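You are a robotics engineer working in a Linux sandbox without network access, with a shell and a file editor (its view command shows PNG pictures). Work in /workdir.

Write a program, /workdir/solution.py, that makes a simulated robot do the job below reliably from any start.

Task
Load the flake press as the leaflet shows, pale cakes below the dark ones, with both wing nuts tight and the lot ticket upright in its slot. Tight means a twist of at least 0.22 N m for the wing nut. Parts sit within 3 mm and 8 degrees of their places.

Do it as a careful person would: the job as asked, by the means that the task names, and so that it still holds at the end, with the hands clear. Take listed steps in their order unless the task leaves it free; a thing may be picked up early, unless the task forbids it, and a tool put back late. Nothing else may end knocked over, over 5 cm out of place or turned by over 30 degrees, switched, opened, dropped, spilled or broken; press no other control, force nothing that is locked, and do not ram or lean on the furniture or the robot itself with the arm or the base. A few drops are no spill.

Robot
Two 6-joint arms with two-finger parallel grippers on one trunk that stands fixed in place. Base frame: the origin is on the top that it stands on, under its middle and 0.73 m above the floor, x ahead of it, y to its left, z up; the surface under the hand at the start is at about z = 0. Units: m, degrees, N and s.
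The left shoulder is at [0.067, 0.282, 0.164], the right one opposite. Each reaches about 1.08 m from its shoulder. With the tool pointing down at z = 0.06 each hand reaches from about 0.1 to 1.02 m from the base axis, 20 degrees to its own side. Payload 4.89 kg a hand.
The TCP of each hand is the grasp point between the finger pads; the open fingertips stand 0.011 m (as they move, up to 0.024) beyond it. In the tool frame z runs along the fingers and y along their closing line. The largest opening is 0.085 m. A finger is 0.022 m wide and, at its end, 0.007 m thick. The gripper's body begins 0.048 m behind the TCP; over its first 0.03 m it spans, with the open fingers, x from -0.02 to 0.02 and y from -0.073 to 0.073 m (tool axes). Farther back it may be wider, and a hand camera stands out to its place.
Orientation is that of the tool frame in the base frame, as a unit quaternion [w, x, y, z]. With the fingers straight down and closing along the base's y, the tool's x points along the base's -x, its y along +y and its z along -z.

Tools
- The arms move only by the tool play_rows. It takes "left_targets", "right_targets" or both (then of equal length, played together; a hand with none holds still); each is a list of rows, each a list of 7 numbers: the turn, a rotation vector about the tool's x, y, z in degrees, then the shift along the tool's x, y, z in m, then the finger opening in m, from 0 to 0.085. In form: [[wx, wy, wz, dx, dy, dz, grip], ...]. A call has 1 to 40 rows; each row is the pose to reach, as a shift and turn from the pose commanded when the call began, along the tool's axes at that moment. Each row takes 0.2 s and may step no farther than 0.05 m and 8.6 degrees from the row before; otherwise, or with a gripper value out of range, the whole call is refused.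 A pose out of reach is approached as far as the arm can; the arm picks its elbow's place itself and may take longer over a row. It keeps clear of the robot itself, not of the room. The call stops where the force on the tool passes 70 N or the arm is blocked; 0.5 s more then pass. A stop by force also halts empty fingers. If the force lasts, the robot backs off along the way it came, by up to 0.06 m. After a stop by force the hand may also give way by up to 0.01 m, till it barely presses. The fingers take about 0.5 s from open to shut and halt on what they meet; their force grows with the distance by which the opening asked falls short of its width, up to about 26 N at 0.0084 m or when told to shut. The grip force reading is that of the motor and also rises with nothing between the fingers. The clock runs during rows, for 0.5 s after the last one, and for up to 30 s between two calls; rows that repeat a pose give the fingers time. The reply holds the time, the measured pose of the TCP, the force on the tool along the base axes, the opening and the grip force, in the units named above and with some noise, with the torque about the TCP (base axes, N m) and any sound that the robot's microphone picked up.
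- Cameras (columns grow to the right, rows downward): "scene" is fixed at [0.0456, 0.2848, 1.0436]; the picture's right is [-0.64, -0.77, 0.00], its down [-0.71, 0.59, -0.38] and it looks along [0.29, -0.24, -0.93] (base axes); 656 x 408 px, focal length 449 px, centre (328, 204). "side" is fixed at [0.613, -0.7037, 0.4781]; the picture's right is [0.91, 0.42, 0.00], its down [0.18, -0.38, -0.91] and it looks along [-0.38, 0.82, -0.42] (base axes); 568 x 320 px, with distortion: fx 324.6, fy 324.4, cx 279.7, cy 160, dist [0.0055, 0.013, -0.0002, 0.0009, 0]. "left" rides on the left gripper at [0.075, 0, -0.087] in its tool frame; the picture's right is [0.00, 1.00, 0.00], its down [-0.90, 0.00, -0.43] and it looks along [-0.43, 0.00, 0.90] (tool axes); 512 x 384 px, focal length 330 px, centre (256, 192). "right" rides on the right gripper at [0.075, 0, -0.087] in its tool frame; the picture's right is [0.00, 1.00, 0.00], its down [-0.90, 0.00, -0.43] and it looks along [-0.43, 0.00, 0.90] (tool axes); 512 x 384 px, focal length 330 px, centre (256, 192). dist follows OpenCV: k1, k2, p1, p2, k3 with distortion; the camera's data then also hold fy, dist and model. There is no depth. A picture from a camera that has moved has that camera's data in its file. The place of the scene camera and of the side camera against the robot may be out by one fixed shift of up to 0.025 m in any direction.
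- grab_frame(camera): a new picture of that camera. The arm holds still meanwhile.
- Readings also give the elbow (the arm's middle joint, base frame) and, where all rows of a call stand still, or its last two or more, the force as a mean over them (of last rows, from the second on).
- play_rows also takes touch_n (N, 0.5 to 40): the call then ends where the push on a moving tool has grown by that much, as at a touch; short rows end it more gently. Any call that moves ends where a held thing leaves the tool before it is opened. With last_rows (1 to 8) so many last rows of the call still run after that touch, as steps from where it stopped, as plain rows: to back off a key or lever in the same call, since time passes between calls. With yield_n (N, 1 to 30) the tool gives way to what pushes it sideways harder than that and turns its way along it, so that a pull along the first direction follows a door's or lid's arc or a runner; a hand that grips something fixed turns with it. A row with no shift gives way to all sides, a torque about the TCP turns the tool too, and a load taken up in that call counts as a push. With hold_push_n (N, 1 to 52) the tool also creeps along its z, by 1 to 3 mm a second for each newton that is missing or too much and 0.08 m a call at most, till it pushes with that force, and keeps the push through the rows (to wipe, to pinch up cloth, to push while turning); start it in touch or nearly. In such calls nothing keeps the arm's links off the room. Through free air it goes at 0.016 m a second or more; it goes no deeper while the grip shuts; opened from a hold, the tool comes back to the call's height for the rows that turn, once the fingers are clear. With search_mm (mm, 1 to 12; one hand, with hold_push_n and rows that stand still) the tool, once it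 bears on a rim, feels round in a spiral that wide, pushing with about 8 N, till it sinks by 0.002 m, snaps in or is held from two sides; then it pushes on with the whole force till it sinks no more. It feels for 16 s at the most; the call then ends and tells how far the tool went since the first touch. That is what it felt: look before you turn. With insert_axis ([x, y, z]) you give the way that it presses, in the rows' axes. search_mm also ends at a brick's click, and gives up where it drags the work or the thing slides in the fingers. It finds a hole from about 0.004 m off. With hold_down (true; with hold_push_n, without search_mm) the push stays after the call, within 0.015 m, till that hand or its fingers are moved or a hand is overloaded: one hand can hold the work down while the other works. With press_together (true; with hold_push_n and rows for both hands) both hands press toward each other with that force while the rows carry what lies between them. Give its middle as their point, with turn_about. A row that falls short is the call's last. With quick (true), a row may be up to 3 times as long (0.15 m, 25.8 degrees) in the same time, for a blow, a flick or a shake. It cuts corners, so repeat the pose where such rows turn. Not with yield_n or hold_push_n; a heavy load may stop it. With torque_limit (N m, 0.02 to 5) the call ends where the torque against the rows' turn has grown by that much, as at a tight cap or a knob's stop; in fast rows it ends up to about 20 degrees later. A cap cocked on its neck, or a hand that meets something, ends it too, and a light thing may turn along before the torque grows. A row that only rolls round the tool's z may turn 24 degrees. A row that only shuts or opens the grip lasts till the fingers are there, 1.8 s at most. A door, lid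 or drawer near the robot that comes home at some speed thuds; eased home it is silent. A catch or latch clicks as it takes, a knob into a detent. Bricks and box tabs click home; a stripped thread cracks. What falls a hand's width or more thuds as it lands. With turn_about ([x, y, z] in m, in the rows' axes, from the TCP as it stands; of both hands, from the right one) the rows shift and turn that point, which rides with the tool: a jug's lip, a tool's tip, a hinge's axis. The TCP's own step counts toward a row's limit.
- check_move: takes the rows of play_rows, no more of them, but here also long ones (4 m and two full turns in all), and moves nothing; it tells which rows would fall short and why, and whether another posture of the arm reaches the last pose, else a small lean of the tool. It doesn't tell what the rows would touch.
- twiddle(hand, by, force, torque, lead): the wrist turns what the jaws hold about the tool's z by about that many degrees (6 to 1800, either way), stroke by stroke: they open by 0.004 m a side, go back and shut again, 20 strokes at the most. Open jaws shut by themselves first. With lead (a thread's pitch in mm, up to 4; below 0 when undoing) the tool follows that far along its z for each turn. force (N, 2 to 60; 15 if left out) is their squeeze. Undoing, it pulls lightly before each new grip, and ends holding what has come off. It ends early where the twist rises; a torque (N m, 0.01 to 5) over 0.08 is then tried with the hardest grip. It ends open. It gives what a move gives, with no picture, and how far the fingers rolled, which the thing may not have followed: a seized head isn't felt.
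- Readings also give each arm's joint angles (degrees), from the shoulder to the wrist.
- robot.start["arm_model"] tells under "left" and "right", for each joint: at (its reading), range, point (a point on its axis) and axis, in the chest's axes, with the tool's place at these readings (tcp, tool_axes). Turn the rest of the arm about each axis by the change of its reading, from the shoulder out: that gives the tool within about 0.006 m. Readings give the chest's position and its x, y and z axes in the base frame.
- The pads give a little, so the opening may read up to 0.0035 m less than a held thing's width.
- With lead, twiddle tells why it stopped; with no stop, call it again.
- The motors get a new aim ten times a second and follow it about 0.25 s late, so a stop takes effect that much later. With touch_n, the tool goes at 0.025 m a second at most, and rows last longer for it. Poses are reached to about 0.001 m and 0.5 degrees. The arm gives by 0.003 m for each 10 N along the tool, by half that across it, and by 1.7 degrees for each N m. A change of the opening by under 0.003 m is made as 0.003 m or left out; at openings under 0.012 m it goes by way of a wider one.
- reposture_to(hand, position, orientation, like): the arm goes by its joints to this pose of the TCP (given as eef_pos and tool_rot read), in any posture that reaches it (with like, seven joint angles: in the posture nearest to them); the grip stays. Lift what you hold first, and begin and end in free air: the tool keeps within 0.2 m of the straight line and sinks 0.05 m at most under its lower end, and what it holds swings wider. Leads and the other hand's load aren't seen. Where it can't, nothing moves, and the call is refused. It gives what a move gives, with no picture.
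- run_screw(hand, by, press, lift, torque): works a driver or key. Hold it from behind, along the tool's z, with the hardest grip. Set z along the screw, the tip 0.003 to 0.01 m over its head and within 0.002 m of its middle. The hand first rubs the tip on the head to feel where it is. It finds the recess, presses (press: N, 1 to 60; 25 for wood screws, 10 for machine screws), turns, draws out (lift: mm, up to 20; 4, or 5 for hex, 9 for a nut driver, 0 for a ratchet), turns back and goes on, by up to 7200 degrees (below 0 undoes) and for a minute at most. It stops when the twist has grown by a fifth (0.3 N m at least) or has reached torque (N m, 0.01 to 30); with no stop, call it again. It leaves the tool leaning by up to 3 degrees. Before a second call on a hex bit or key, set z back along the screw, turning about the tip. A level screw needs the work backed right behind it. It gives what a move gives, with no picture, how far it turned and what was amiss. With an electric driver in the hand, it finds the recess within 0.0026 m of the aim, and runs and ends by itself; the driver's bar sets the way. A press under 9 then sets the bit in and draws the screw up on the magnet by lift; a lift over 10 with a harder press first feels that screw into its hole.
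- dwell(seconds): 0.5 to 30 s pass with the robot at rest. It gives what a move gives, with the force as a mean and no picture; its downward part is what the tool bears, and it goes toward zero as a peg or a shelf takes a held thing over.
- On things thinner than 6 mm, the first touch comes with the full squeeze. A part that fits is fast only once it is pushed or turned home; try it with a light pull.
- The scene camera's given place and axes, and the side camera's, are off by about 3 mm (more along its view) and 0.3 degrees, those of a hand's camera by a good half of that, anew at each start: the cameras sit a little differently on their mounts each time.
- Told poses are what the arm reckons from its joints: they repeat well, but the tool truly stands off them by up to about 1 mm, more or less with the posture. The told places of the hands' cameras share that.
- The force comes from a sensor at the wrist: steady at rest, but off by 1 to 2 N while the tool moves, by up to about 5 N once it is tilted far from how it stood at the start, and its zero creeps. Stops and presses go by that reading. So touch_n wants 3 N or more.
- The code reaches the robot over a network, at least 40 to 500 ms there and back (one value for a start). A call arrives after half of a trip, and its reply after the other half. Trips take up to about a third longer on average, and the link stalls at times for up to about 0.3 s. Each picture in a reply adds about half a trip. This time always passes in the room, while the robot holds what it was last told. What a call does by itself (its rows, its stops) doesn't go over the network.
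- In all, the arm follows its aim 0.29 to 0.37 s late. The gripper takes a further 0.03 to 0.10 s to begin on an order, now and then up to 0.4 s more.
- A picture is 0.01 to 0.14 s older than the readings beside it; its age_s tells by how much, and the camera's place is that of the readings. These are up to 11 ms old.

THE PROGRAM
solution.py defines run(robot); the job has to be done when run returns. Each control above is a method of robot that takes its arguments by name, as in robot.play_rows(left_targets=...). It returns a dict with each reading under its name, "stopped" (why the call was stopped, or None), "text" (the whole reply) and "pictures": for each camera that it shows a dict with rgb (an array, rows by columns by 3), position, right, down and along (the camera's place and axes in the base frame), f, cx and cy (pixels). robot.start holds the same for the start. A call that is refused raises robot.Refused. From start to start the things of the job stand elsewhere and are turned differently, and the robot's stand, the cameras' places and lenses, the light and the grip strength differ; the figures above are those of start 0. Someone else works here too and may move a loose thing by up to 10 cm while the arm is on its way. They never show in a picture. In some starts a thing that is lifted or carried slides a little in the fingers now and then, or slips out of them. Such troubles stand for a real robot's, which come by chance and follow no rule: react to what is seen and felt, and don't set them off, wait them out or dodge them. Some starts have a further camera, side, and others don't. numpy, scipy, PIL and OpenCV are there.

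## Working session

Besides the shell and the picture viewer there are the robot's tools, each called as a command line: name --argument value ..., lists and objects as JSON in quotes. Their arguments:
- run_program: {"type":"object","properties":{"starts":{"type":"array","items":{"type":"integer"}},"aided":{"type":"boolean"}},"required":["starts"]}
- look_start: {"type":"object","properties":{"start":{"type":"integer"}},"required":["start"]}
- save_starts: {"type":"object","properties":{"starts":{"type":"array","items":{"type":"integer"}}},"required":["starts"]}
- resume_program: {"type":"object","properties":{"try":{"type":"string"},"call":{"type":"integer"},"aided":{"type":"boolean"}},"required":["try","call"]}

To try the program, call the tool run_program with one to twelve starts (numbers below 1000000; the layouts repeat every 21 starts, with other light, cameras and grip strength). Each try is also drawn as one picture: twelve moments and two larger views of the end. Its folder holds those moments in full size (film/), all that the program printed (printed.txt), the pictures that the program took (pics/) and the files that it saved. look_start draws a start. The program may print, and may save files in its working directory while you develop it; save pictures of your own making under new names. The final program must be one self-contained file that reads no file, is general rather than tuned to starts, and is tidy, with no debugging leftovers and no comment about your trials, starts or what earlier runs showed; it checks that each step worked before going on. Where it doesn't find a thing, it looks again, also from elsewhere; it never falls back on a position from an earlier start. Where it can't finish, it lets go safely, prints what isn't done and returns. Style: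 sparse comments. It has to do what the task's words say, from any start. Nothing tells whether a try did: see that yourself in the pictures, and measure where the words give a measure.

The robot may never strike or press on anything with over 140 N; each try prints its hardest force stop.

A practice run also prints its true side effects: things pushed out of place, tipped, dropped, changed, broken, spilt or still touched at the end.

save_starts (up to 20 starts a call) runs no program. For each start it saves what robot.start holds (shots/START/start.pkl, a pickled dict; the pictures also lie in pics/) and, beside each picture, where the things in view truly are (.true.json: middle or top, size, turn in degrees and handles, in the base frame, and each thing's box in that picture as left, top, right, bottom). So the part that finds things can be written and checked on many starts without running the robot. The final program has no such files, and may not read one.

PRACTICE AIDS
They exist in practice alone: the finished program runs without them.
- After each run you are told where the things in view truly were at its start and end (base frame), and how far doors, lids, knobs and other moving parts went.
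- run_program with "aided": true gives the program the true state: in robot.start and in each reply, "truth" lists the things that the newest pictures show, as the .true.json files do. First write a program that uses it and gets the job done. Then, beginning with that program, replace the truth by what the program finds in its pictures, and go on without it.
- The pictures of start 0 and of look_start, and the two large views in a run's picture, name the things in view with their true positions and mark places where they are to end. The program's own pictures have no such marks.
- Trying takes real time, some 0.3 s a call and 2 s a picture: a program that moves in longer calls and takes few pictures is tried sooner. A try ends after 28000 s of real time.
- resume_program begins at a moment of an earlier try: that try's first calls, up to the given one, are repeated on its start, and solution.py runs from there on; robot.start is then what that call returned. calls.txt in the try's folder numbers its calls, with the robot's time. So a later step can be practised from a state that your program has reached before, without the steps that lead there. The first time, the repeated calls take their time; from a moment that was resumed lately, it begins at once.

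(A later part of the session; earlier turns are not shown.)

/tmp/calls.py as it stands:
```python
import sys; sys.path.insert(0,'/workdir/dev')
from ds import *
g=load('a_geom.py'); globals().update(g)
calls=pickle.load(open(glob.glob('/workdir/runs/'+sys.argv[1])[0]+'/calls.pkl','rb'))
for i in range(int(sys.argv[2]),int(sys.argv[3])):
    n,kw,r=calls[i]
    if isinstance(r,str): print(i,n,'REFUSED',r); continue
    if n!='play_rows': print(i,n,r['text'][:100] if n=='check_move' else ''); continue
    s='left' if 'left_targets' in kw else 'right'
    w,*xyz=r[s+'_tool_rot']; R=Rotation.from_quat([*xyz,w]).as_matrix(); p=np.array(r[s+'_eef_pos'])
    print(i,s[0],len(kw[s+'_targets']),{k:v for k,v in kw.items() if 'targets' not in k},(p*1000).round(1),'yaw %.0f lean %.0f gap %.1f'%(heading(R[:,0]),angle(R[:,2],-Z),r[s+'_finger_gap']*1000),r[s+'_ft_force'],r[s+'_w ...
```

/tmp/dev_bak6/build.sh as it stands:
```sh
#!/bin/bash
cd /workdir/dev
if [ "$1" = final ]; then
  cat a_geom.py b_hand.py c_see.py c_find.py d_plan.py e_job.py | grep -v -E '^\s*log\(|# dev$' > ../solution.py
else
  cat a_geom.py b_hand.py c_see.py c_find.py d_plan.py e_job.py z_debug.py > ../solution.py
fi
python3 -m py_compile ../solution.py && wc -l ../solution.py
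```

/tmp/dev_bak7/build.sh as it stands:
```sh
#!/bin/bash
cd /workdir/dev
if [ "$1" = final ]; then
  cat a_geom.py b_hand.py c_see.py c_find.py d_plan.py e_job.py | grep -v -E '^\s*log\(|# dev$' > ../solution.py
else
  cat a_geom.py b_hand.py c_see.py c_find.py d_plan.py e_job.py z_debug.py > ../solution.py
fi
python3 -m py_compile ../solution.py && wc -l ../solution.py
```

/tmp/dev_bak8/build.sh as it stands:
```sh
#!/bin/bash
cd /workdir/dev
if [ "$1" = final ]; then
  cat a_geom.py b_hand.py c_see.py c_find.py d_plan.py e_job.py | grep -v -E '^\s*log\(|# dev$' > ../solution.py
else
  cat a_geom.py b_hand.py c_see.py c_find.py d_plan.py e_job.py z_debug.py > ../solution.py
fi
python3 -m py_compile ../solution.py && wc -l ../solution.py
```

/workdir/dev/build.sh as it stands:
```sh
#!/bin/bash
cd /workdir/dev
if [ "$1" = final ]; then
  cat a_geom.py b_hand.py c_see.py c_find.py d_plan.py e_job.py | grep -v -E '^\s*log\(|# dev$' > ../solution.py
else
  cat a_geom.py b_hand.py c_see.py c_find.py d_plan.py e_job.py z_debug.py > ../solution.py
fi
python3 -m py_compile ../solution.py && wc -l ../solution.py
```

```bash
cd /workdir/dev; /tmp/lg 050_start2109 0 140 220 | head -40
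```

```text
[25] press right 3 <[302.7, 60.1, 0.0] yaw -159.1 tilt 0.0> 0.8001 [-0.7, 1.3, -1.0, -0.1, 0.2, 0.1]
[25] survey ((wing nut <[179.1, -170.7, 9.3] yaw -92.4 tilt 88.0> 0.6991) (lot ticket <[314.1, -233.4, 36.0] yaw 179.9 tilt 0.0> 0.9255))
[25] == wing nut None
[34]   inspect 3 <[179.9, -171.1, 9.0] yaw -91.7 tilt 90.5> 0.8759
[38]   levelled <[174.1, -170.6, 34.7] yaw 178.6 tilt 179.8> [0.1, -0.2, 0.3]
[39] == wing nut None
[48]   inspect 3 <[179.8, -175.6, 8.9] yaw -91.2 tilt 90.8> 0.8778
[48]   grasp 37.08 <[174.0, -175.5, 23.5] yaw 178.7 tilt 180.0> 0.04016
[52]   pre-grasp [-0.0, -0.1, -0.0] 0.1395 0.8355
[54]   ground [-0.2, 0.2, 3.4] [0.1, -0.2, 0.1]
[60]   gripped 0.04 26.6 [0.2, 0.2, -0.3]
[61] == wing nut wing nut
[61]   staging 36.72 <[254.0, -129.0, 24.1] yaw -66.7 tilt 22.8> <[263.6, -123.4, 34.8] yaw -150.0 tilt 112.0>
[64]   hold [-0.1, 1.2, 0.1] [-0.1, 0.0, -1.6] (1.465 1.496) 3.246
[66]   down [0.3, -0.4, 0.1]
[68] == wing nut None
[77]   inspect 3 <[259.6, -125.7, 21.5] yaw -66.8 tilt 0.0> 0.8311
[77]   grasp 2.099 <[259.6, -125.7, 36.9] yaw -66.8 tilt 180.0> 0.018
[81]   pre-grasp [0.2, 0.0, -0.0] 0.1704 0.7843
[86]   gripped 0.0179 26.5 [0.2, -0.2, 0.2]
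[87] == wing nut wing nut
[90]   press check 0.4743
[90]   hold [0.0, -1.3, -0.1] [0.1, 0.0, 1.1] (1.48 1.49) 2.54
[93]   lowered 1.11 3.112 [-0.1, 0.1, -1.4] [-0.1, -0.0]
[96]   thread 303.8 0.1533 0.1533
[139]   run down 1980 <[386.7, 91.8, 149.4] yaw -159.3 tilt 179.9> [0.0, -0.1, 0.0]
```

```bash
cd /workdir/dev; ./build.sh; tail -5 /workdir/solution.py
```

```text
1758 ../solution.py
        log('  TRUE hold', t['name'], self.T[:3, :3].T @ (t['centre'] - p) * 1000, 'tilt', t.get('tilt'))
    return view


Hand.look, Job.__init__ = _new_look, _new_init
```

run_program --starts '[3159,3180,3150,3151,3154,3155,3156,3157,3158,3163,3164,3169]'

```text
start 3159: the program ran to its end; ended at 1431 s after 893 calls; force stops 0; side effects: none; picture: runs/051_start3159/film.png
truly, at the start (base frame, m): press bed middle [0.303, 0.059, 0.065], turned -159.0 degrees; pale leaf cake middle [0.216, 0.39, 0.019], turned -27.0 degrees; dark leaf cake middle [0.208, 0.228, 0.019], turned 46.0 degrees; parting plate middle [0.312, -0.085, 0.023], turned -90.0 degrees; follower block middle [0.305, 0.34, 0.025], turned -170.0 degrees; die spring middle [0.401, 0.269, 0.024], turned 57.0 degrees; pale leaf cake middle [0.233, 0.315, 0.019], turned -85.0 degrees; dark leaf cake middle [0.331, 0.246, 0.019], turned -125.0 degrees; parting plate middle [0.312, -0.17, 0.023], turned -90.0 degrees; follower block middle [0.412, 0.213, 0.025], turned 8.0 degrees; die spring middle [0.29, 0.411, 0.024], turned -145.0 degrees; yoke bar middle [0.4, -0.15, 0.017], turned -90.0 degrees; lot ticket middle [0.315, -0.235, 0.036], turned 180.0 degrees; wing nut middle [0.18, -0.172, 0.009], turned -91.0 degrees; wing nut middle [0.258, -0.205, 0.022], turned -79.0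 degrees; flake press leaflet middle [0.586, 0.041, 0.133], turned -90.0 degrees
truly, at the end (base frame, m): press bed middle [0.303, 0.057, 0.065], turned -159.0 degrees; pale leaf cake middle [0.269, 0.043, 0.026], turned 21.0 degrees; dark leaf cake middle [0.269, 0.043, 0.047], turned 111.0 degrees; parting plate middle [0.269, 0.043, 0.036], turned -69.0 degrees; follower block middle [0.269, 0.043, 0.069], turned -159.0 degrees; die spring middle [0.386, 0.088, 0.108], turned 43.0 degrees; pale leaf cake middle [0.336, 0.069, 0.026], turned 111.0 degrees; dark leaf cake middle [0.336, 0.069, 0.047], turned -69.0 degrees; parting plate middle [0.336, 0.069, 0.036], turned -159.0 degrees; follower block middle [0.337, 0.069, 0.069], turned 111.0 degrees; die spring middle [0.22, 0.025, 0.108], turned 122.0 degrees; yoke bar middle [0.303, 0.056, 0.089], turned -159.0 degrees; lot ticket middle [0.29, 0.092, 0.043], turned -159.0 degrees; wing nut middle [0.386, 0.088, 0.131], turned -85.0 degrees; wing nut middle [0.219, 0.025, 0.131], turned 27.0 degrees; filter flannel middle [0.425, -0.403, 0.02], its own corners [[0.413, -0.408, 0.001], [0.348, -0.49, 0.01], [0.378, -0.491, 0.041], [0.548, -0.341, 0.001]], 26% lying open
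[579] Setback: the wing nut has slipped out of the fingers.
[893] The press is loaded.

start 3180: the program ran to its end; ended at 1411 s after 884 calls; force stops 0; side effects: none; picture: runs/051_start3180/film.png
truly, at the start (base frame, m): press bed middle [0.303, 0.058, 0.065], turned -159.0 degrees; pale leaf cake middle [0.216, 0.39, 0.019], turned -27.0 degrees; dark leaf cake middle [0.208, 0.228, 0.019], turned 46.0 degrees; parting plate middle [0.312, -0.085, 0.023], turned -90.0 degrees; follower block middle [0.305, 0.34, 0.025], turned -170.0 degrees; die spring middle [0.401, 0.269, 0.024], turned 57.0 degrees; pale leaf cake middle [0.233, 0.315, 0.019], turned -85.0 degrees; dark leaf cake middle [0.331, 0.246, 0.019], turned -125.0 degrees; parting plate middle [0.312, -0.17, 0.023], turned -90.0 degrees; follower block middle [0.412, 0.213, 0.025], turned 8.0 degrees; die spring middle [0.29, 0.411, 0.024], turned -145.0 degrees; yoke bar middle [0.4, -0.15, 0.017], turned -90.0 degrees; lot ticket middle [0.315, -0.235, 0.036], turned 180.0 degrees; wing nut middle [0.18, -0.172, 0.009], turned -91.0 degrees; wing nut middle [0.258, -0.205, 0.022], turned -80.0 degrees; flake press leaflet middle [0.586, 0.041, 0.133], turned -90.0 degrees
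truly, at the end (base frame, m): press bed middle [0.303, 0.059, 0.065], turned -159.0 degrees; pale leaf cake middle [0.269, 0.047, 0.026], turned 21.0 degrees; dark leaf cake middle [0.27, 0.046, 0.047], turned 111.0 degrees; parting plate middle [0.269, 0.046, 0.036], turned -69.0 degrees; follower block middle [0.27, 0.046, 0.069], turned -159.0 degrees; die spring middle [0.387, 0.091, 0.108], turned 28.0 degrees; pale leaf cake middle [0.338, 0.072, 0.026], turned 111.0 degrees; dark leaf cake middle [0.337, 0.072, 0.047], turned -69.0 degrees; parting plate middle [0.336, 0.072, 0.036], turned -159.0 degrees; follower block middle [0.337, 0.072, 0.069], turned 111.0 degrees; die spring middle [0.22, 0.028, 0.108], turned 132.0 degrees; yoke bar middle [0.303, 0.059, 0.089], turned -159.0 degrees; lot ticket middle [0.29, 0.094, 0.043], turned -159.0 degrees; wing nut middle [0.386, 0.09, 0.131], turned 102.0 degrees; wing nut middle [0.22, 0.027, 0.131], turned 26.0 degrees; filter flannel middle [0.425, -0.403, 0.02], its own corners [[0.413, -0.408, 0.001], [0.348, -0.49, 0.01], [0.378, -0.491, 0.041], [0.547, -0.341, 0.001]], 26% lying open
[475] Setback: the wing nut has been moved.
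[884] The press is loaded.

start 3150: the program ran to its end; ended at 1631 s after 869 calls; force stops 0; side effects: none; picture: runs/051_start3150/film.png
truly, at the start (base frame, m): press bed middle [0.279, 0.089, 0.065], turned -25.0 degrees; pale leaf cake middle [0.233, 0.4, 0.019], turned -95.0 degrees; dark leaf cake middle [0.315, 0.4, 0.019], turned -95.0 degrees; parting plate middle [0.312, -0.085, 0.023], turned -90.0 degrees; follower block middle [0.412, 0.4, 0.025], turned 1.0 degrees; die spring middle [0.236, 0.253, 0.024], turned 8.0 degrees; pale leaf cake middle [0.196, 0.327, 0.018], turned 27.0 degrees; dark leaf cake middle [0.315, 0.315, 0.019], turned -85.0 degrees; parting plate middle [0.312, -0.17, 0.023], turned -90.0 degrees; follower block middle [0.419, 0.24, 0.025], turned 105.0 degrees; die spring middle [0.32, 0.222, 0.024], turned -129.0 degrees; yoke bar middle [0.422, -0.193, 0.017], turned 109.0 degrees; lot ticket middle [0.315, -0.235, 0.036], turned -180.0 degrees; wing nut middle [0.233, -0.09, 0.022], turned 90.0 degrees; wing nut middle [0.177, -0.186, 0.007], turned 88.0 degrees; flake press leaflet middle [0.587, 0.046, 0.133], turned -91.0 degrees
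truly, at the end (base frame, m): press bed middle [0.278, 0.087, 0.065], turned -25.0 degrees; pale leaf cake middle [0.246, 0.102, 0.026], turned -115.0 degrees; dark leaf cake middle [0.311, 0.071, 0.047], turned -115.0 degrees; parting plate middle [0.246, 0.102, 0.036], turned -115.0 degrees; follower block middle [0.311, 0.072, 0.069], turned -25.0 degrees; die spring middle [0.359, 0.05, 0.108], turned -28.0 degrees; pale leaf cake middle [0.311, 0.071, 0.026], turned 65.0 degrees; dark leaf cake middle [0.246, 0.102, 0.047], turned -115.0 degrees; parting plate middle [0.311, 0.071, 0.036], turned 155.0 degrees; follower block middle [0.246, 0.102, 0.069], turned 64.0 degrees; die spring middle [0.197, 0.125, 0.108], turned -149.0 degrees; yoke bar middle [0.279, 0.087, 0.089], turned 155.0 degrees; lot ticket middle [0.263, 0.053, 0.043], turned 155.0 degrees; wing nut middle [0.359, 0.049, 0.131], turned -160.0 degrees; wing nut middle [0.198, 0.125, 0.131], turned 79.0 degrees; filter flannel middle [0.425, -0.403, 0.02], its own corners [[0.413, -0.408, 0.001], [0.348, -0.49, 0.01], [0.378, -0.491, 0.041], [0.548, -0.341, 0.001]], 26% lying open
[869] The press is loaded.

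start 3151: the program ran to its end; ended at 1307 s after 797 calls; force stops 0; side effects: none; picture: runs/051_start3151/film.png
truly, at the start (base frame, m): press bed middle [0.315, -0.027, 0.065], turned -14.0 degrees; pale leaf cake middle [0.196, 0.306, 0.018], turned -69.0 degrees; dark leaf cake middle [0.202, 0.139, 0.019], turned -130.0 degrees; parting plate middle [0.312, -0.185, 0.023], turned -90.0 degrees; follower block middle [0.44, 0.242, 0.023], turned -56.0 degrees; die spring middle [0.299, 0.13, 0.024], turned -152.0 degrees; pale leaf cake middle [0.352, 0.31, 0.019], turned -102.0 degrees; dark leaf cake middle [0.315, 0.215, 0.019], turned -85.0 degrees; parting plate middle [0.312, -0.27, 0.023], turned -90.0 degrees; follower block middle [0.424, 0.151, 0.025], turned -61.0 degrees; die spring middle [0.224, 0.213, 0.024], turned 79.0 degrees; yoke bar middle [0.4, -0.25, 0.017], turned -90.0 degrees; lot ticket middle [0.315, -0.335, 0.036], turned 180.0 degrees; wing nut middle [0.266, -0.343, 0.022], turned -17.0 degrees; wing nut middle [0.225, -0.192, 0.022], turned -91.0 degrees; flake press leaflet middle [0.604, 0.054, 0.133], turned -90.0 degrees
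truly, at the end (base frame, m): press bed middle [0.315, -0.027, 0.065], turned -14.0 degrees; pale leaf cake middle [0.349, -0.035, 0.026], turned 165.0 degrees; dark leaf cake middle [0.28, -0.018, 0.047], turned -104.0 degrees; parting plate middle [0.279, -0.017, 0.036], turned -104.0 degrees; follower block middle [0.35, -0.035, 0.069], turned -104.0 degrees; die spring middle [0.401, -0.049, 0.108], turned -171.0 degrees; pale leaf cake middle [0.279, -0.018, 0.026], turned -104.0 degrees; dark leaf cake middle [0.35, -0.036, 0.047], turned -105.0 degrees; parting plate middle [0.349, -0.035, 0.036], turned 166.0 degrees; follower block middle [0.28, -0.018, 0.069], turned -15.0 degrees; die spring middle [0.229, -0.004, 0.108], turned 55.0 degrees; yoke bar middle [0.316, -0.026, 0.089], turned 166.0 degrees; lot ticket middle [0.305, -0.063, 0.043], turned 165.0 degrees; wing nut middle [0.401, -0.049, 0.131], turned 163.0 degrees; wing nut middle [0.228, -0.005, 0.131], turned -76.0 degrees; filter flannel middle [0.425, -0.503, 0.02], its own corners [[0.413, -0.508, 0.001], [0.348, -0.59, 0.01], [0.378, -0.591, 0.041], [0.548, -0.441, 0.001]], 26% lying open
[797] The press is loaded.

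start 3154: the program ran to its end; ended at 1274 s after 797 calls; force stops 0; side effects: none; picture: runs/051_start3154/film.png
truly, at the start (base frame, m): press bed middle [0.357, 0.109, 0.065], turned 176.0 degrees; pale leaf cake middle [0.316, 0.304, 0.019], turned -18.0 degrees; dark leaf cake middle [0.336, 0.4, 0.019], turned 129.0 degrees; parting plate middle [0.312, -0.085, 0.023], turned -90.0 degrees; follower block middle [0.428, 0.392, 0.025], turned -11.0 degrees; die spring middle [0.399, 0.244, 0.024], turned -144.0 degrees; pale leaf cake middle [0.204, 0.22, 0.019], turned 148.0 degrees; dark leaf cake middle [0.228, 0.311, 0.019], turned 22.0 degrees; parting plate middle [0.312, -0.17, 0.023], turned -90.0 degrees; follower block middle [0.397, 0.315, 0.025], turned -90.0 degrees; die spring middle [0.326, 0.187, 0.009], turned -179.0 degrees; yoke bar middle [0.428, -0.177, 0.017], turned 87.0 degrees; lot ticket middle [0.315, -0.235, 0.036], turned 180.0 degrees; wing nut middle [0.255, -0.106, 0.022], turned -98.0 degrees; wing nut middle [0.374, -0.238, 0.022], turned 52.0 degrees; flake press leaflet middle [0.583, 0.082, 0.133], turned -91.0 degrees
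truly, at the end (base frame, m): press bed middle [0.358, 0.108, 0.065], turned 175.0 degrees; pale leaf cake middle [0.322, 0.111, 0.026], turned -5.0 degrees; dark leaf cake middle [0.394, 0.106, 0.047], turned 85.0 degrees; parting plate middle [0.322, 0.112, 0.036], turned -95.0 degrees; follower block middle [0.393, 0.106, 0.069], turned -5.0 degrees; die spring middle [0.269, 0.116, 0.107], turned -165.0 degrees; pale leaf cake middle [0.393, 0.106, 0.026], turned 85.0 degrees; dark leaf cake middle [0.322, 0.112, 0.047], turned 85.0 degrees; parting plate middle [0.394, 0.106, 0.036], turned 175.0 degrees; follower block middle [0.322, 0.111, 0.069], turned -95.0 degrees; die spring middle [0.447, 0.102, 0.108], turned -136.0 degrees; yoke bar middle [0.357, 0.108, 0.089], turned -4.0 degrees; lot ticket middle [0.361, 0.146, 0.043], turned 175.0 degrees; wing nut middle [0.446, 0.101, 0.131], turned -9.0 degrees; wing nut middle [0.269, 0.116, 0.131], turned 116.0 degrees; filter flannel middle [0.425, -0.403, 0.02], its own corners [[0.413, -0.408, 0.001], [0.348, -0.49, 0.01], [0.378, -0.491, 0.041], [0.547, -0.341, 0.001]], 26% lying open
[797] The press is loaded.

start 3155: the program ran to its end; ended at 1580 s after 891 calls; force stops 0; side effects: none; picture: runs/051_start3155/film.png
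truly, at the start (base frame, m): press bed middle [0.263, -0.002, 0.065], turned -26.0 degrees; pale leaf cake middle [0.219, 0.334, 0.019], turned -150.0 degrees; dark leaf cake middle [0.312, 0.311, 0.019], turned -94.0 degrees; parting plate middle [0.312, -0.185, 0.023], turned -90.0 degrees; follower block middle [0.422, 0.307, 0.025], turned -159.0 degrees; die spring middle [0.227, 0.152, 0.024], turned 155.0 degrees; pale leaf cake middle [0.236, 0.259, 0.019], turned -2.0 degrees; dark leaf cake middle [0.313, 0.226, 0.019], turned -84.0 degrees; parting plate middle [0.312, -0.27, 0.023], turned -90.0 degrees; follower block middle [0.319, 0.151, 0.025], turned 126.0 degrees; die spring middle [0.392, 0.165, 0.024], turned 12.0 degrees; yoke bar middle [0.436, -0.193, 0.015], turned 98.0 degrees; lot ticket middle [0.315, -0.335, 0.036], turned 180.0 degrees; wing nut middle [0.23, -0.308, 0.022], turned 125.0 degrees; wing nut middle [0.219, -0.25, 0.022], turned 18.0 degrees; flake press leaflet middle [0.607, -0.027, 0.133], turned -93.0 degrees
truly, at the end (base frame, m): press bed middle [0.263, -0.003, 0.065], turned -26.0 degrees; pale leaf cake middle [0.231, 0.012, 0.026], turned -116.0 degrees; dark leaf cake middle [0.295, -0.02, 0.047], turned -117.0 degrees; parting plate middle [0.23, 0.012, 0.036], turned -116.0 degrees; follower block middle [0.295, -0.02, 0.069], turned 154.0 degrees; die spring middle [0.182, 0.036, 0.108], turned 130.0 degrees; pale leaf cake middle [0.295, -0.02, 0.026], turned -117.0 degrees; dark leaf cake middle [0.23, 0.012, 0.047], turned -27.0 degrees; parting plate middle [0.295, -0.02, 0.036], turned 154.0 degrees; follower block middle [0.23, 0.012, 0.069], turned 154.0 degrees; die spring middle [0.343,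 -0.044, 0.108], turned -6.0 degrees; yoke bar middle [0.262, -0.002, 0.089], turned 153.0 degrees; lot ticket middle [0.246, -0.037, 0.043], turned 154.0 degrees; wing nut middle [0.342, -0.043, 0.131], turned -1.0 degrees; wing nut middle [0.183, 0.036, 0.131], turned 113.0 degrees; filter flannel middle [0.425, -0.503, 0.02], its own corners [[0.413, -0.508, 0.001], [0.348, -0.59, 0.01], [0.378, -0.591, 0.041], [0.547, -0.441, 0.001]], 26% lying open
[214] Setback: the dark cake has been moved.
[891] The press is loaded.

start 3156: the program ran to its end; ended at 1816 s after 901 calls; force stops 0; side effects: none; picture: runs/051_start3156/film.png
truly, at the start (base frame, m): press bed middle [0.338, -0.063, 0.065], turned -90.0 degrees; pale leaf cake middle [0.218, 0.241, 0.019], turned 0.0 degrees; dark leaf cake middle [0.315, 0.25, 0.019], turned -95.0 degrees; parting plate middle [0.312, -0.235, 0.023], turned -90.0 degrees; follower block middle [0.44, 0.24, 0.022], turned 103.0 degrees; die spring middle [0.282, 0.069, 0.024], turned 80.0 degrees; pale leaf cake middle [0.234, 0.146, 0.019], turned 110.0 degrees; dark leaf cake middle [0.328, 0.176, 0.019], turned -57.0 degrees; parting plate middle [0.312, -0.32, 0.023], turned -90.0 degrees; follower block middle [0.422, 0.117, 0.025], turned -144.0 degrees; die spring middle [0.334, 0.093, 0.024], turned 27.0 degrees; yoke bar middle [0.4, -0.3, 0.017], turned -90.0 degrees; lot ticket middle [0.315, -0.385, 0.036], turned 180.0 degrees; wing nut middle [0.203, -0.385, 0.022], turned 66.0 degrees; wing nut middle [0.171, -0.312, 0.007], turned -87.0 degrees; flake press leaflet middle [0.585, -0.094, 0.133], turned -91.0 degrees
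truly, at the end (base frame, m): press bed middle [0.338, -0.063, 0.065], turned -90.0 degrees; dark leaf cake middle [0.337, -0.099, 0.047], turned -90.0 degrees; parting plate middle [0.338, -0.1, 0.036], turned 0.0 degrees; follower block middle [0.338, -0.099, 0.069], turned 0.0 degrees; die spring middle [0.338, -0.152, 0.108], turned 73.0 degrees; dark leaf cake middle [0.338, -0.027, 0.047], turned -90.0 degrees; parting plate middle [0.338, -0.028, 0.036], turned 90.0 degrees; follower block middle [0.337, -0.027, 0.069], turned -180.0 degrees; die spring middle [0.338, 0.027, 0.108], turned 26.0 degrees; yoke bar middle [0.338, -0.063, 0.089], turned 90.0 degrees; lot ticket middle [0.3, -0.063, 0.043], turned -90.0 degrees; wing nut middle [0.337, 0.026, 0.131], turned 127.0 degrees; wing nut middle [0.338, -0.152, 0.131], turned 91.0 degrees; filter flannel middle [0.425, -0.553, 0.02], its own corners [[0.413, -0.558, 0.001], [0.348, -0.64, 0.01], [0.378, -0.641, 0.041], [0.548, -0.491, 0.001]], 26% lying open; muslin middle [0.313, 0.39, 0.022], its own corners [[0.32, 0.426, 0.001], [0.413, 0.422, 0.02], [0.249, 0.39, 0.042], [0.179, 0.406, 0.005]], 20% lying open; fittings board middle [0.315, -0.3, 0.012], turned -90.0 degrees
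[324] Setback: the yoke bar has slipped out of the fingers.
[901] The press is loaded.

start 3157: the program ran to its end; ended at 1423 s after 909 calls; force stops 0; side effects: none; picture: runs/051_start3157/film.png
truly, at the start (base frame, m): press bed middle [0.327, 0.074, 0.065], turned 20.0 degrees; pale leaf cake middle [0.205, 0.394, 0.019], turned -30.0 degrees; dark leaf cake middle [0.3, 0.38, 0.019], turned 158.0 degrees; parting plate middle [0.312, -0.085, 0.023], turned -90.0 degrees; follower block middle [0.415, 0.37, 0.025], turned -58.0 degrees; die spring middle [0.244, 0.187, 0.009], turned 0.0 degrees; pale leaf cake middle [0.206, 0.276, 0.019], turned -12.0 degrees; dark leaf cake middle [0.338, 0.273, 0.019], turned -88.0 degrees; parting plate middle [0.312, -0.17, 0.023], turned -90.0 degrees; follower block middle [0.444, 0.212, 0.021], turned 0.0 degrees; die spring middle [0.285, 0.264, 0.024], turned -21.0 degrees; yoke bar middle [0.4, -0.15, 0.017], turned -90.0 degrees; lot ticket middle [0.315, -0.235, 0.036], turned 180.0 degrees; wing nut middle [0.217, -0.086, 0.022], turned -130.0 degrees; wing nut middle [0.254, -0.242, 0.022], turned -89.0 degrees; flake press leaflet middle [0.595, 0.057, 0.133], turned -87.0 degrees
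truly, at the end (base frame, m): press bed middle [0.327, 0.074, 0.065], turned 20.0 degrees; pale leaf cake middle [0.361, 0.086, 0.026], turned -160.0 degrees; dark leaf cake middle [0.36, 0.087, 0.047], turned 110.0 degrees; parting plate middle [0.294, 0.061, 0.037], turned -70.0 degrees; follower block middle [0.36, 0.086, 0.069], turned -70.0 degrees; die spring middle [0.244, 0.187, 0.009], turned 0.0 degrees; pale leaf cake middle [0.294, 0.061, 0.026], turned 20.0 degrees; dark leaf cake middle [0.293, 0.061, 0.047], turned -70.0 degrees; parting plate middle [0.361, 0.086, 0.036], turned -160.0 degrees; follower block middle [0.18, 0.132, 0.014], turned 0.0 degrees; die spring middle [0.285, 0.264, 0.024], turned -21.0 degrees; yoke bar middle [0.4, -0.15, 0.017], turned -90.0 degrees; lot ticket middle [0.315, -0.235, 0.036], turned -180.0 degrees; wing nut middle [0.217, -0.086, 0.022], turned -130.0 degrees; wing nut middle [0.254, -0.242, 0.022], turned -89.0 degrees; filter flannel middle [0.425, -0.403, 0.02], its own corners [[0.413, -0.408, 0.001], [0.348, -0.49, 0.01], [0.378, -0.491, 0.041], [0.548, -0.341, 0.001]], 26% lying open
[345] Setback: something lies where the follower block was to be set down.
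[384] Setback: something lies where the follower block was to be set down.
[435] Setback: something lies where the follower block was to be set down.
[486] Setback: something lies where the follower block was to be set down.
[537] Setback: something lies where the follower block was to be set down.
[588] Setback: something lies where the follower block was to be set down.
[639] Setback: something lies where the follower block was to be set down.
[690] Setback: something lies where the follower block was to be set down.
[741] Setback: something lies where the follower block was to be set down.
[792] Setback: something lies where the follower block was to be set down.
[843] Setback: something lies where the follower block was to be set down.
[894] Setback: something lies where the follower block was to be set down.
[909] Not done: 1 x follower block not in place, 1 x yoke bar not in place, 2 x die spring not in place, 2 x wing nut not in place, 1 x lot ticket not in place, wing nuts not tight

start 3158: the program ran to its end; ended at 1502 s after 848 calls; force stops 0; side effects: none; picture: runs/051_start3158/film.png
truly, at the start (base frame, m): press bed middle [0.284, 0.095, 0.065], turned 173.0 degrees; pale leaf cake middle [0.226, 0.404, 0.019], turned -93.0 degrees; dark leaf cake middle [0.308, 0.408, 0.019], turned -93.0 degrees; parting plate middle [0.312, -0.071, 0.023], turned -88.0 degrees; follower block middle [0.386, 0.429, 0.025], turned -52.0 degrees; die spring middle [0.342, 0.27, 0.024], turned -81.0 degrees; pale leaf cake middle [0.192, 0.276, 0.018], turned 153.0 degrees; dark leaf cake middle [0.312, 0.323, 0.019], turned -83.0 degrees; parting plate middle [0.314, -0.155, 0.023], turned -88.0 degrees; follower block middle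 [0.441, 0.265, 0.022], turned 92.0 degrees; die spring middle [0.367, 0.31, 0.024], turned 35.0 degrees; yoke bar middle [0.402, -0.133, 0.017], turned -88.0 degrees; lot ticket middle [0.319, -0.22, 0.036], turned -178.0 degrees; wing nut middle [0.259, -0.043, 0.022], turned 78.0 degrees; wing nut middle [0.177, -0.175, 0.007], turned -86.0 degrees; flake press leaflet middle [0.58, 0.088, 0.133], turned -91.0 degrees
truly, at the end (base frame, m): press bed middle [0.283, 0.095, 0.065], turned 173.0 degrees; pale leaf cake middle [0.247, 0.099, 0.026], turned -98.0 degrees; dark leaf cake middle [0.319, 0.09, 0.047], turned -98.0 degrees; parting plate middle [0.247, 0.1, 0.036], turned -97.0 degrees; follower block middle [0.32, 0.09, 0.069], turned -97.0 degrees; die spring middle [0.373, 0.084, 0.108], turned -121.0 degrees; pale leaf cake middle [0.318, 0.09, 0.026], turned -7.0 degrees; dark leaf cake middle [0.247, 0.099, 0.047], turned -97.0 degrees; parting plate middle [0.319, 0.091, 0.036], turned 172.0 degrees; follower block middle [0.248, 0.099, 0.069], turned 83.0 degrees; die spring middle [0.195, 0.105, 0.107], turned -1.0 degrees; yoke bar middle [0.283, 0.095, 0.089], turned 173.0 degrees; lot ticket middle [0.288, 0.132, 0.043], turned 173.0 degrees; wing nut middle [0.195, 0.106, 0.131], turned 106.0 degrees; wing nut middle [0.372, 0.084, 0.131], turned 3.0 degrees; filter flannel middle [0.425, -0.403, 0.02], its own corners [[0.413, -0.408, 0.001], [0.348, -0.49, 0.01], [0.378, -0.491, 0.041], [0.548, -0.341, 0.001]], 26% lying open
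[848] The press is loaded.

start 3163: the program ran to its end; ended at 1234 s after 770 calls; force stops 0; side effects: none; picture: runs/051_start3163/film.png
truly, at the start (base frame, m): press bed middle [0.329, -0.012, 0.065], turned -19.0 degrees; pale leaf cake middle [0.197, 0.302, 0.018], turned -132.0 degrees; dark leaf cake middle [0.3, 0.314, 0.019], turned 0.0 degrees; parting plate middle [0.32, -0.183, 0.023], turned -94.0 degrees; follower block middle [0.397, 0.3, 0.025], turned -90.0 degrees; die spring middle [0.249, 0.158, 0.024], turned 68.0 degrees; pale leaf cake middle [0.204, 0.219, 0.019], turned -18.0 degrees; dark leaf cake middle [0.315, 0.215, 0.019], turned -85.0 degrees; parting plate middle [0.314, -0.267, 0.023], turned -94.0 degrees; follower block middle [0.397, 0.215, 0.025], turned -90.0 degrees; die spring middle [0.333, 0.131, 0.024], turned 67.0 degrees; yoke bar middle [0.403, -0.254, 0.017], turned -94.0 degrees; lot ticket middle [0.312, -0.332, 0.036], turned 176.0 degrees; wing nut middle [0.264, -0.137, 0.022], turned 127.0 degrees; wing nut middle [0.222, -0.203, 0.022], turned -150.0 degrees; flake press leaflet middle [0.587, 0.066, 0.133], turned -91.0 degrees
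truly, at the end (base frame, m): press bed middle [0.329, -0.012, 0.065], turned -19.0 degrees; pale leaf cake middle [0.295, -0.001, 0.026], turned -109.0 degrees; dark leaf cake middle [0.362, -0.024, 0.047], turned -19.0 degrees; parting plate middle [0.294, -0.001, 0.036], turned -109.0 degrees; follower block middle [0.363, -0.024, 0.069], turned -109.0 degrees; die spring middle [0.412, -0.042, 0.108], turned 62.0 degrees; pale leaf cake middle [0.363, -0.025, 0.026], turned -109.0 degrees; dark leaf cake middle [0.295, -0.001, 0.047], turned -109.0 degrees; parting plate middle [0.363, -0.024, 0.036], turned 161.0 degrees; follower block middle [0.295, -0.001, 0.069], turned -109.0 degrees; die spring middle [0.244, 0.017, 0.108], turned 44.0 degrees; yoke bar middle [0.328, -0.012, 0.089], turned 161.0 degrees; lot ticket middle [0.316, -0.048, 0.043], turned 161.0 degrees; wing nut middle [0.413, -0.042, 0.131], turned -15.0 degrees; wing nut middle [0.244, 0.017, 0.131], turned -68.0 degrees; filter flannel middle [0.425, -0.503, 0.02], its own corners [[0.413, -0.508, 0.001], [0.348, -0.59, 0.01], [0.378, -0.591, 0.041], [0.547, -0.441, 0.001]], 26% lying open
[770] The press is loaded.

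start 3164: the program ran to its end; ended at 1561 s after 823 calls; force stops 0; side effects: none; picture: runs/051_start3164/film.png
truly, at the start (base frame, m): press bed middle [0.315, -0.015, 0.065], turned -90.0 degrees; pale leaf cake middle [0.238, 0.324, 0.019], turned -29.0 degrees; dark leaf cake middle [0.315, 0.3, 0.019], turned -95.0 degrees; parting plate middle [0.312, -0.185, 0.023], turned -90.0 degrees; follower block middle [0.397, 0.3, 0.025], turned -90.0 degrees; die spring middle [0.224, 0.088, 0.009], turned -180.0 degrees; pale leaf cake middle [0.233, 0.215, 0.019], turned -85.0 degrees; dark leaf cake middle [0.315, 0.215, 0.019], turned -85.0 degrees; parting plate middle [0.312, -0.27, 0.023], turned -90.0 degrees; follower block middle [0.439, 0.213, 0.023], turned -33.0 degrees; die spring middle [0.365, 0.137, 0.024], turned 90.0 degrees; yoke bar middle [0.42, -0.18, 0.017], turned -87.0 degrees; lot ticket middle [0.315, -0.335, 0.036], turned 180.0 degrees; wing nut middle [0.235, -0.219, 0.022], turned 135.0 degrees; wing nut middle [0.217, -0.318, 0.022], turned -172.0 degrees; flake press leaflet middle [0.612, -0.025, 0.133], turned -91.0 degrees
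truly, at the end (base frame, m): press bed middle [0.314, -0.015, 0.065], turned -90.0 degrees; pale leaf cake middle [0.314, 0.021, 0.026], turned -90.0 degrees; dark leaf cake middle [0.314, -0.052, 0.047], turned 180.0 degrees; parting plate middle [0.314, -0.051, 0.036], turned 0.0 degrees; follower block middle [0.314, -0.052, 0.069], turned 180.0 degrees; die spring middle [0.314, -0.105, 0.108], turned -8.0 degrees; pale leaf cake middle [0.314, -0.051, 0.026], turned 0.0 degrees; dark leaf cake middle [0.315, 0.021, 0.047], turned 180.0 degrees; parting plate middle [0.314, 0.021, 0.036], turned -90.0 degrees; follower block middle [0.315, 0.021, 0.069], turned -90.0 degrees; die spring middle [0.315, 0.074, 0.108], turned 67.0 degrees; yoke bar middle [0.314, -0.015, 0.089], turned -90.0 degrees; lot ticket middle [0.277, -0.015, 0.043], turned -90.0 degrees; wing nut middle [0.314, 0.074, 0.131], turned -89.0 degrees; wing nut middle [0.314, -0.104, 0.131], turned 167.0 degrees; filter flannel middle [0.425, -0.503, 0.02], its own corners [[0.413, -0.508, 0.001], [0.348, -0.59, 0.01], [0.378, -0.591, 0.041], [0.547, -0.441, 0.001]], 26% lying open
[823] The press is loaded.

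start 3169: the program ran to its end; ended at 1837 s after 890 calls; force stops 0; side effects: none; picture: runs/051_start3169/film.png
truly, at the start (base frame, m): press bed middle [0.315, -0.015, 0.065], turned -90.0 degrees; pale leaf cake middle [0.209, 0.293, 0.019], turned 145.0 degrees; dark leaf cake middle [0.315, 0.3, 0.019], turned -95.0 degrees; parting plate middle [0.317, -0.192, 0.023], turned -91.0 degrees; follower block middle [0.409, 0.319, 0.025], turned -179.0 degrees; die spring middle [0.454, 0.133, 0.009], turned -89.0 degrees; pale leaf cake middle [0.233, 0.215, 0.019], turned -85.0 degrees; dark leaf cake middle [0.315, 0.215, 0.019], turned -85.0 degrees; parting plate middle [0.316, -0.277, 0.023], turned -91.0 degrees; follower block middle [0.385, 0.192, 0.025], turned -165.0 degrees; die spring middle [0.218, 0.148, 0.024], turned 145.0 degrees; yoke bar middle [0.404, -0.258, 0.017], turned -91.0 degrees; lot ticket middle [0.318, -0.342, 0.036], turned 179.0 degrees; wing nut middle [0.213, -0.202, 0.022], turned 11.0 degrees; wing nut middle [0.225, -0.275, 0.022], turned -137.0 degrees; flake press leaflet middle [0.579, 0.102, 0.133], turned -89.0 degrees
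truly, at the end (base frame, m): press bed middle [0.315, -0.015, 0.065], turned -91.0 degrees; pale leaf cake middle [0.315, -0.051, 0.026], turned 0.0 degrees; dark leaf cake middle [0.314, -0.051, 0.047], turned 179.0 degrees; parting plate middle [0.316, -0.052, 0.036], turned 0.0 degrees; follower block middle [0.315, -0.051, 0.069], turned 90.0 degrees; die spring middle [0.317, 0.074, 0.108], turned -95.0 degrees; pale leaf cake middle [0.316, 0.021, 0.026], turned 179.0 degrees; dark leaf cake middle [0.316, 0.021, 0.047], turned 179.0 degrees; parting plate middle [0.316, 0.02, 0.036], turned -90.0 degrees; follower block middle [0.316, 0.021, 0.069], turned 89.0 degrees; die spring middle [0.316, -0.105, 0.108], turned 128.0 degrees; yoke bar middle [0.316, -0.015, 0.089], turned -90.0 degrees; lot ticket middle [0.278, -0.015, 0.043], turned -90.0 degrees; wing nut middle [0.316, 0.074, 0.131], turned 77.0 degrees; wing nut middle [0.315, -0.104, 0.131], turned -10.0 degrees; filter flannel middle [0.425, -0.503, 0.02], its own corners [[0.413, -0.508, 0.001], [0.348, -0.59, 0.01], [0.378, -0.591, 0.041], [0.547, -0.441, 0.001]], 26% lying open
[890] The press is loaded.
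```

```bash
cd /workdir/dev; /tmp/lg 051_start3157 290 440 260 | head -60; echo; /tmp/lg 051_start3157 890 910 260; python3 /tmp/calls.py 051_start3157 328 348 | cut -c1-200
```

```text
[295]   inspect 3 <[414.4, 370.4, 25.0] yaw 32.3 tilt 0.0> 0.852
[295]   grasp 1.21 <[414.4, 370.4, 39.1] yaw -147.7 tilt 180.0> 0.05
[299]   pre-grasp [0.1, -0.1, -0.0] 0.02539 0.6576
[305]   gripped 0.05 34.7 [0.2, -0.3, 0.0]
[306] == follower block follower block
[309]   press check 0.5638
[309]   hold [-0.1, -1.0, 0.1] [-0.6, 0.0, 1.1] (1.104 1.106) 1.418
[312]   lowered -0.192 8.014 [0.3, -0.1, 1.0] [-0.2, -0.7]
[315]   seated? follower block 1 [-0.1, 0.2, -1.6] 0.7849 0.6449
[315] == follower block None
[324]   inspect 3 <[433.1, 212.0, 37.6] yaw 89.7 tilt 82.9> 0.4593
[324]   grasp 39.3 <[427.8, 212.0, 52.2] yaw 179.7 tilt 160.0> 0.05
[328]   pre-grasp [1.6, 0.8, 0.0] 0.2303 0.3347
[334]   gripped 0.05 34.7 [0.5, 0.3, -0.4]
[335] == follower block follower block
[335]   staging 13.18 <[362.0, 276.0, 25.0] yaw 150.0 tilt 0.0> <[368.8, 287.7, 31.6] yaw -120.0 tilt 117.1>
[338]   hold [-0.0, -29.1, -0.1] [9.1, 0.0, -7.0] (0.4923 0.6339) 42.16
[338] == follower block follower block
[338]   staging 202.1 <[362.0, 276.0, 37.6] yaw 60.1 tilt 82.9> <[371.2, 270.7, 44.0] yaw 150.0 tilt 170.9>
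[341]   hold [-0.0, 3.4, -0.1] [-0.3, 0.0, -0.6] (0.4755 0.5828) 6.636
[341] == follower block follower block
[341]   staging 201.4 <[362.0, 276.0, 37.6] yaw 60.1 tilt 82.9> <[370.5, 271.1, 44.1] yaw 150.0 tilt 174.4>
[344]   hold [-0.1, -0.2, 0.1] [-0.1, 0.0, -0.7] (0.5863 0.5863) 1.991
[345]   down [-0.0, -0.5, 29.9]
[345] !! Setback: something lies where the follower block was to be set down.
[369] press right 3 <[327.4, 73.7, -0.0] yaw 20.3 tilt 0.0> 0.766 [-0.4, 0.2, -2.8, 0.1, 0.1, 0.0]
[369]   seated? follower block -1 [1.6, -0.6, -4.1] 10.38 -0.08448
[369] survey ((yoke bar <[399.4, -150.5, 17.0] yaw 90.0 tilt 0.0> 0.8381) (die spring <[243.1, 186.7, 9.0] yaw 179.9 tilt 90.0> 0.8677) (die spring <[284.1, 264.2, 24.0] yaw 1.4 tilt 0.0> 0.7976) (wing nut <[216.2, -86.3, 21.5] yaw 49.7 tilt 0.0> 0.7524) (wing
[369] == follower block follower block
[380] press left 3 <[326.8, 74.4, -0.0] yaw 20.2 tilt 0.0> 0.8346 [-0.4, 0.9, -1.1, -0.1, -0.1, -0.0]
[380]   staging 201.1 <[191.0, 132.0, 26.6] yaw 90.1 tilt 82.9> <[200.8, 132.0, 33.1] yaw -180.0 tilt 174.4>
[383]   hold [0.0, -0.6, -0.0] [0.4, 0.0, -0.9] (0.5308 0.5308) 1.048
[384]   down [0.7, -0.3, 31.8]
[384] !! Setback: something lies where the follower block was to be set down.
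[420] press right 3 <[327.3, 73.6, -0.0] yaw 20.3 tilt 0.0> 0.7614 [-0.4, 0.2, -2.8, 0.1, 0.1, 0.0]
[420]   seated? follower block -1 [1.8, -0.3, -4.2] 12.16 -0.07516
[420] survey ((yoke bar <[399.5, -150.7, 17.0] yaw 90.2 tilt 0.0> 0.8439) (die spring <[243.4, 186.8, 9.0] yaw -179.5 tilt 90.0> 0.8902) (die spring <[284.1, 263.8, 24.0] yaw -15.3 tilt 0.0> 0.8371) (wing nut <[216.2, -86.3, 21.5] yaw 50.1 tilt 0.0> 0.7799) (w
[420] == follower block follower block
[431] press left 3 <[326.7, 74.4, 0.0] yaw 20.2 tilt 0.0> 0.8151 [-0.4, 0.9, -1.1, -0.1, -0.1, -0.0]
[431]   staging 201.1 <[191.0, 132.0, 26.6] yaw 90.1 tilt 82.9> <[200.8, 132.0, 33.1] yaw -180.0 tilt 174.4>
[434]   hold [0.0, -0.9, 0.0] [0.8, 0.0, -0.6] (0.5956 0.6372) 2.368
[435]   down [1.1, 0.3, 33.4]
[435] !! Setback: something lies where the follower block was to be set down.

[890] press left 3 <[326.8, 74.2, 0.0] yaw 20.2 tilt 0.0> 0.8364 [-0.4, 0.9, -1.1, -0.1, -0.1, -0.0]
[890]   staging 201.1 <[191.0, 132.0, 26.6] yaw 90.1 tilt 82.9> <[200.8, 132.0, 33.1] yaw -180.0 tilt 174.4>
[893]   hold [-0.0, -1.8, 0.1] [-1.2, 0.0, -0.1] (0.51 0.5239) 4.291
[894]   down [0.2, 0.0, 39.0]
[894] !! Setback: something lies where the follower block was to be set down.
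[895]   staging 201.1 <[191.0, 132.0, 26.6] yaw 90.1 tilt 82.9> <[200.8, 132.0, 33.1] yaw -180.0 tilt 174.4>
[898]   hold [0.0, -12.0, 0.0] [0.2, 0.0, 3.8] (0.1702 0.5379) 24.12
[898]   staging 203.8 <[191.0, 132.0, 26.6] yaw 120.1 tilt 82.9> <[201.7, 138.2, 34.4] yaw -150.0 tilt 162.4>
[901]   hold [-0.2, -3.0, 0.2] [-13.5, 0.0, 25.4] (0.191 0.9923) 22.92
[901]   staging 204.1 <[191.0, 132.0, 26.6] yaw 89.8 tilt 82.9> <[200.0, 132.0, 62.4] yaw 180.0 tilt 159.4>
[904]   hold [-0.1, -0.0, 0.1] [-0.1, 0.0, 0.2] (0.9789 1.005) 0.2434
[905]   down [-0.3, 0.4, 6.5]
[909] !! Not done: 1 x follower block not in place, 1 x yoke bar not in place, 2 x die spring not in place, 2 x wing nut not in place, 1 x lot ticket not in place, wing nuts not tight
328 l 13 {'touch_n': 5} [428.3 212.3  51.7] yaw 180 lean 20 gap 65.9 [0.2, -0.5, 0.2] [0.03, 0.02, 0.02] 
329 l 2 {} [428.3 212.3  51.7] yaw 180 lean 20 gap 54.0 [0.3, -0.1, -0.2] [-0.01, 0.02, 0.0] 
330 l 2 {} [428.3 212.3  51.7] yaw 180 lean 20 gap 50.0 [0.4, -0.4, -0.1] [0.02, 0.03, 0.01] 
331 l 2 {} [428.3 212.3  51.8] yaw 180 lean 20 gap 50.0 [0.3, -0.6, 0.4] [0.03, 0.01, 0.02] 
332 l 2 {} [428.3 212.3  51.8] yaw 180 lean 20 gap 50.0 [0.4, -0.4, 0.1] [0.02, 0.02, 0.02] 
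333 l 2 {} [428.3 212.3  51.8] yaw 180 lean 20 gap 50.0 [-0.1, -0.6, 0.2] [0.03, -0.04, 0.02] 
334 l 3 {} [428.  212.5  82.3] yaw 180 lean 20 gap 50.0 [-0.3, -0.7, -1.6] [0.07, -0.09, 0.01] 
335 check_move every row is in reach
336 l 22 {} [368.2 287.5  61.4] yaw -120 lean 63 gap 50.0 [2.0, 1.9, -1.3] [-0.08, 0.26, -0.19] 
337 grab_frame 
338 check_move every row is in reach
339 l 22 {} [371.1 270.1  74.4] yaw 150 lean 9 gap 50.0 [0.1, 0.6, -1.0] [-0.1, 0.04, 0.0] 
340 grab_frame 
341 check_move every row is in reach
342 l 4 {} [370.3 270.7  74. ] yaw 150 lean 6 gap 50.0 [-0.3, 0.2, 0.1] [-0.03, -0.02, -0.02] 
343 grab_frame 
344 l 8 {'touch_n': 5} [370.5 270.6  74. ] yaw 150 lean 6 gap 50.0 [-0.5, 0.4, 1.6] [-0.12, -0.02, -0.01] stopped in row 3 (left hand): the force on the tool changed by as much as was asked; the c
345 l 10 {} [369.9 270.9 190. ] yaw 150 lean 6 gap 50.0 [0.6, 0.5, -0.3] [-0.09, 0.1, 0.0] 
346 check_move every row is in reach
347 l 9 {} [429.8 339.3 368.6] yaw 180 lean 26 gap 50.0 [-0.2, 2.1, -0.8] [-0.26, 0.04, 0.08] 
```

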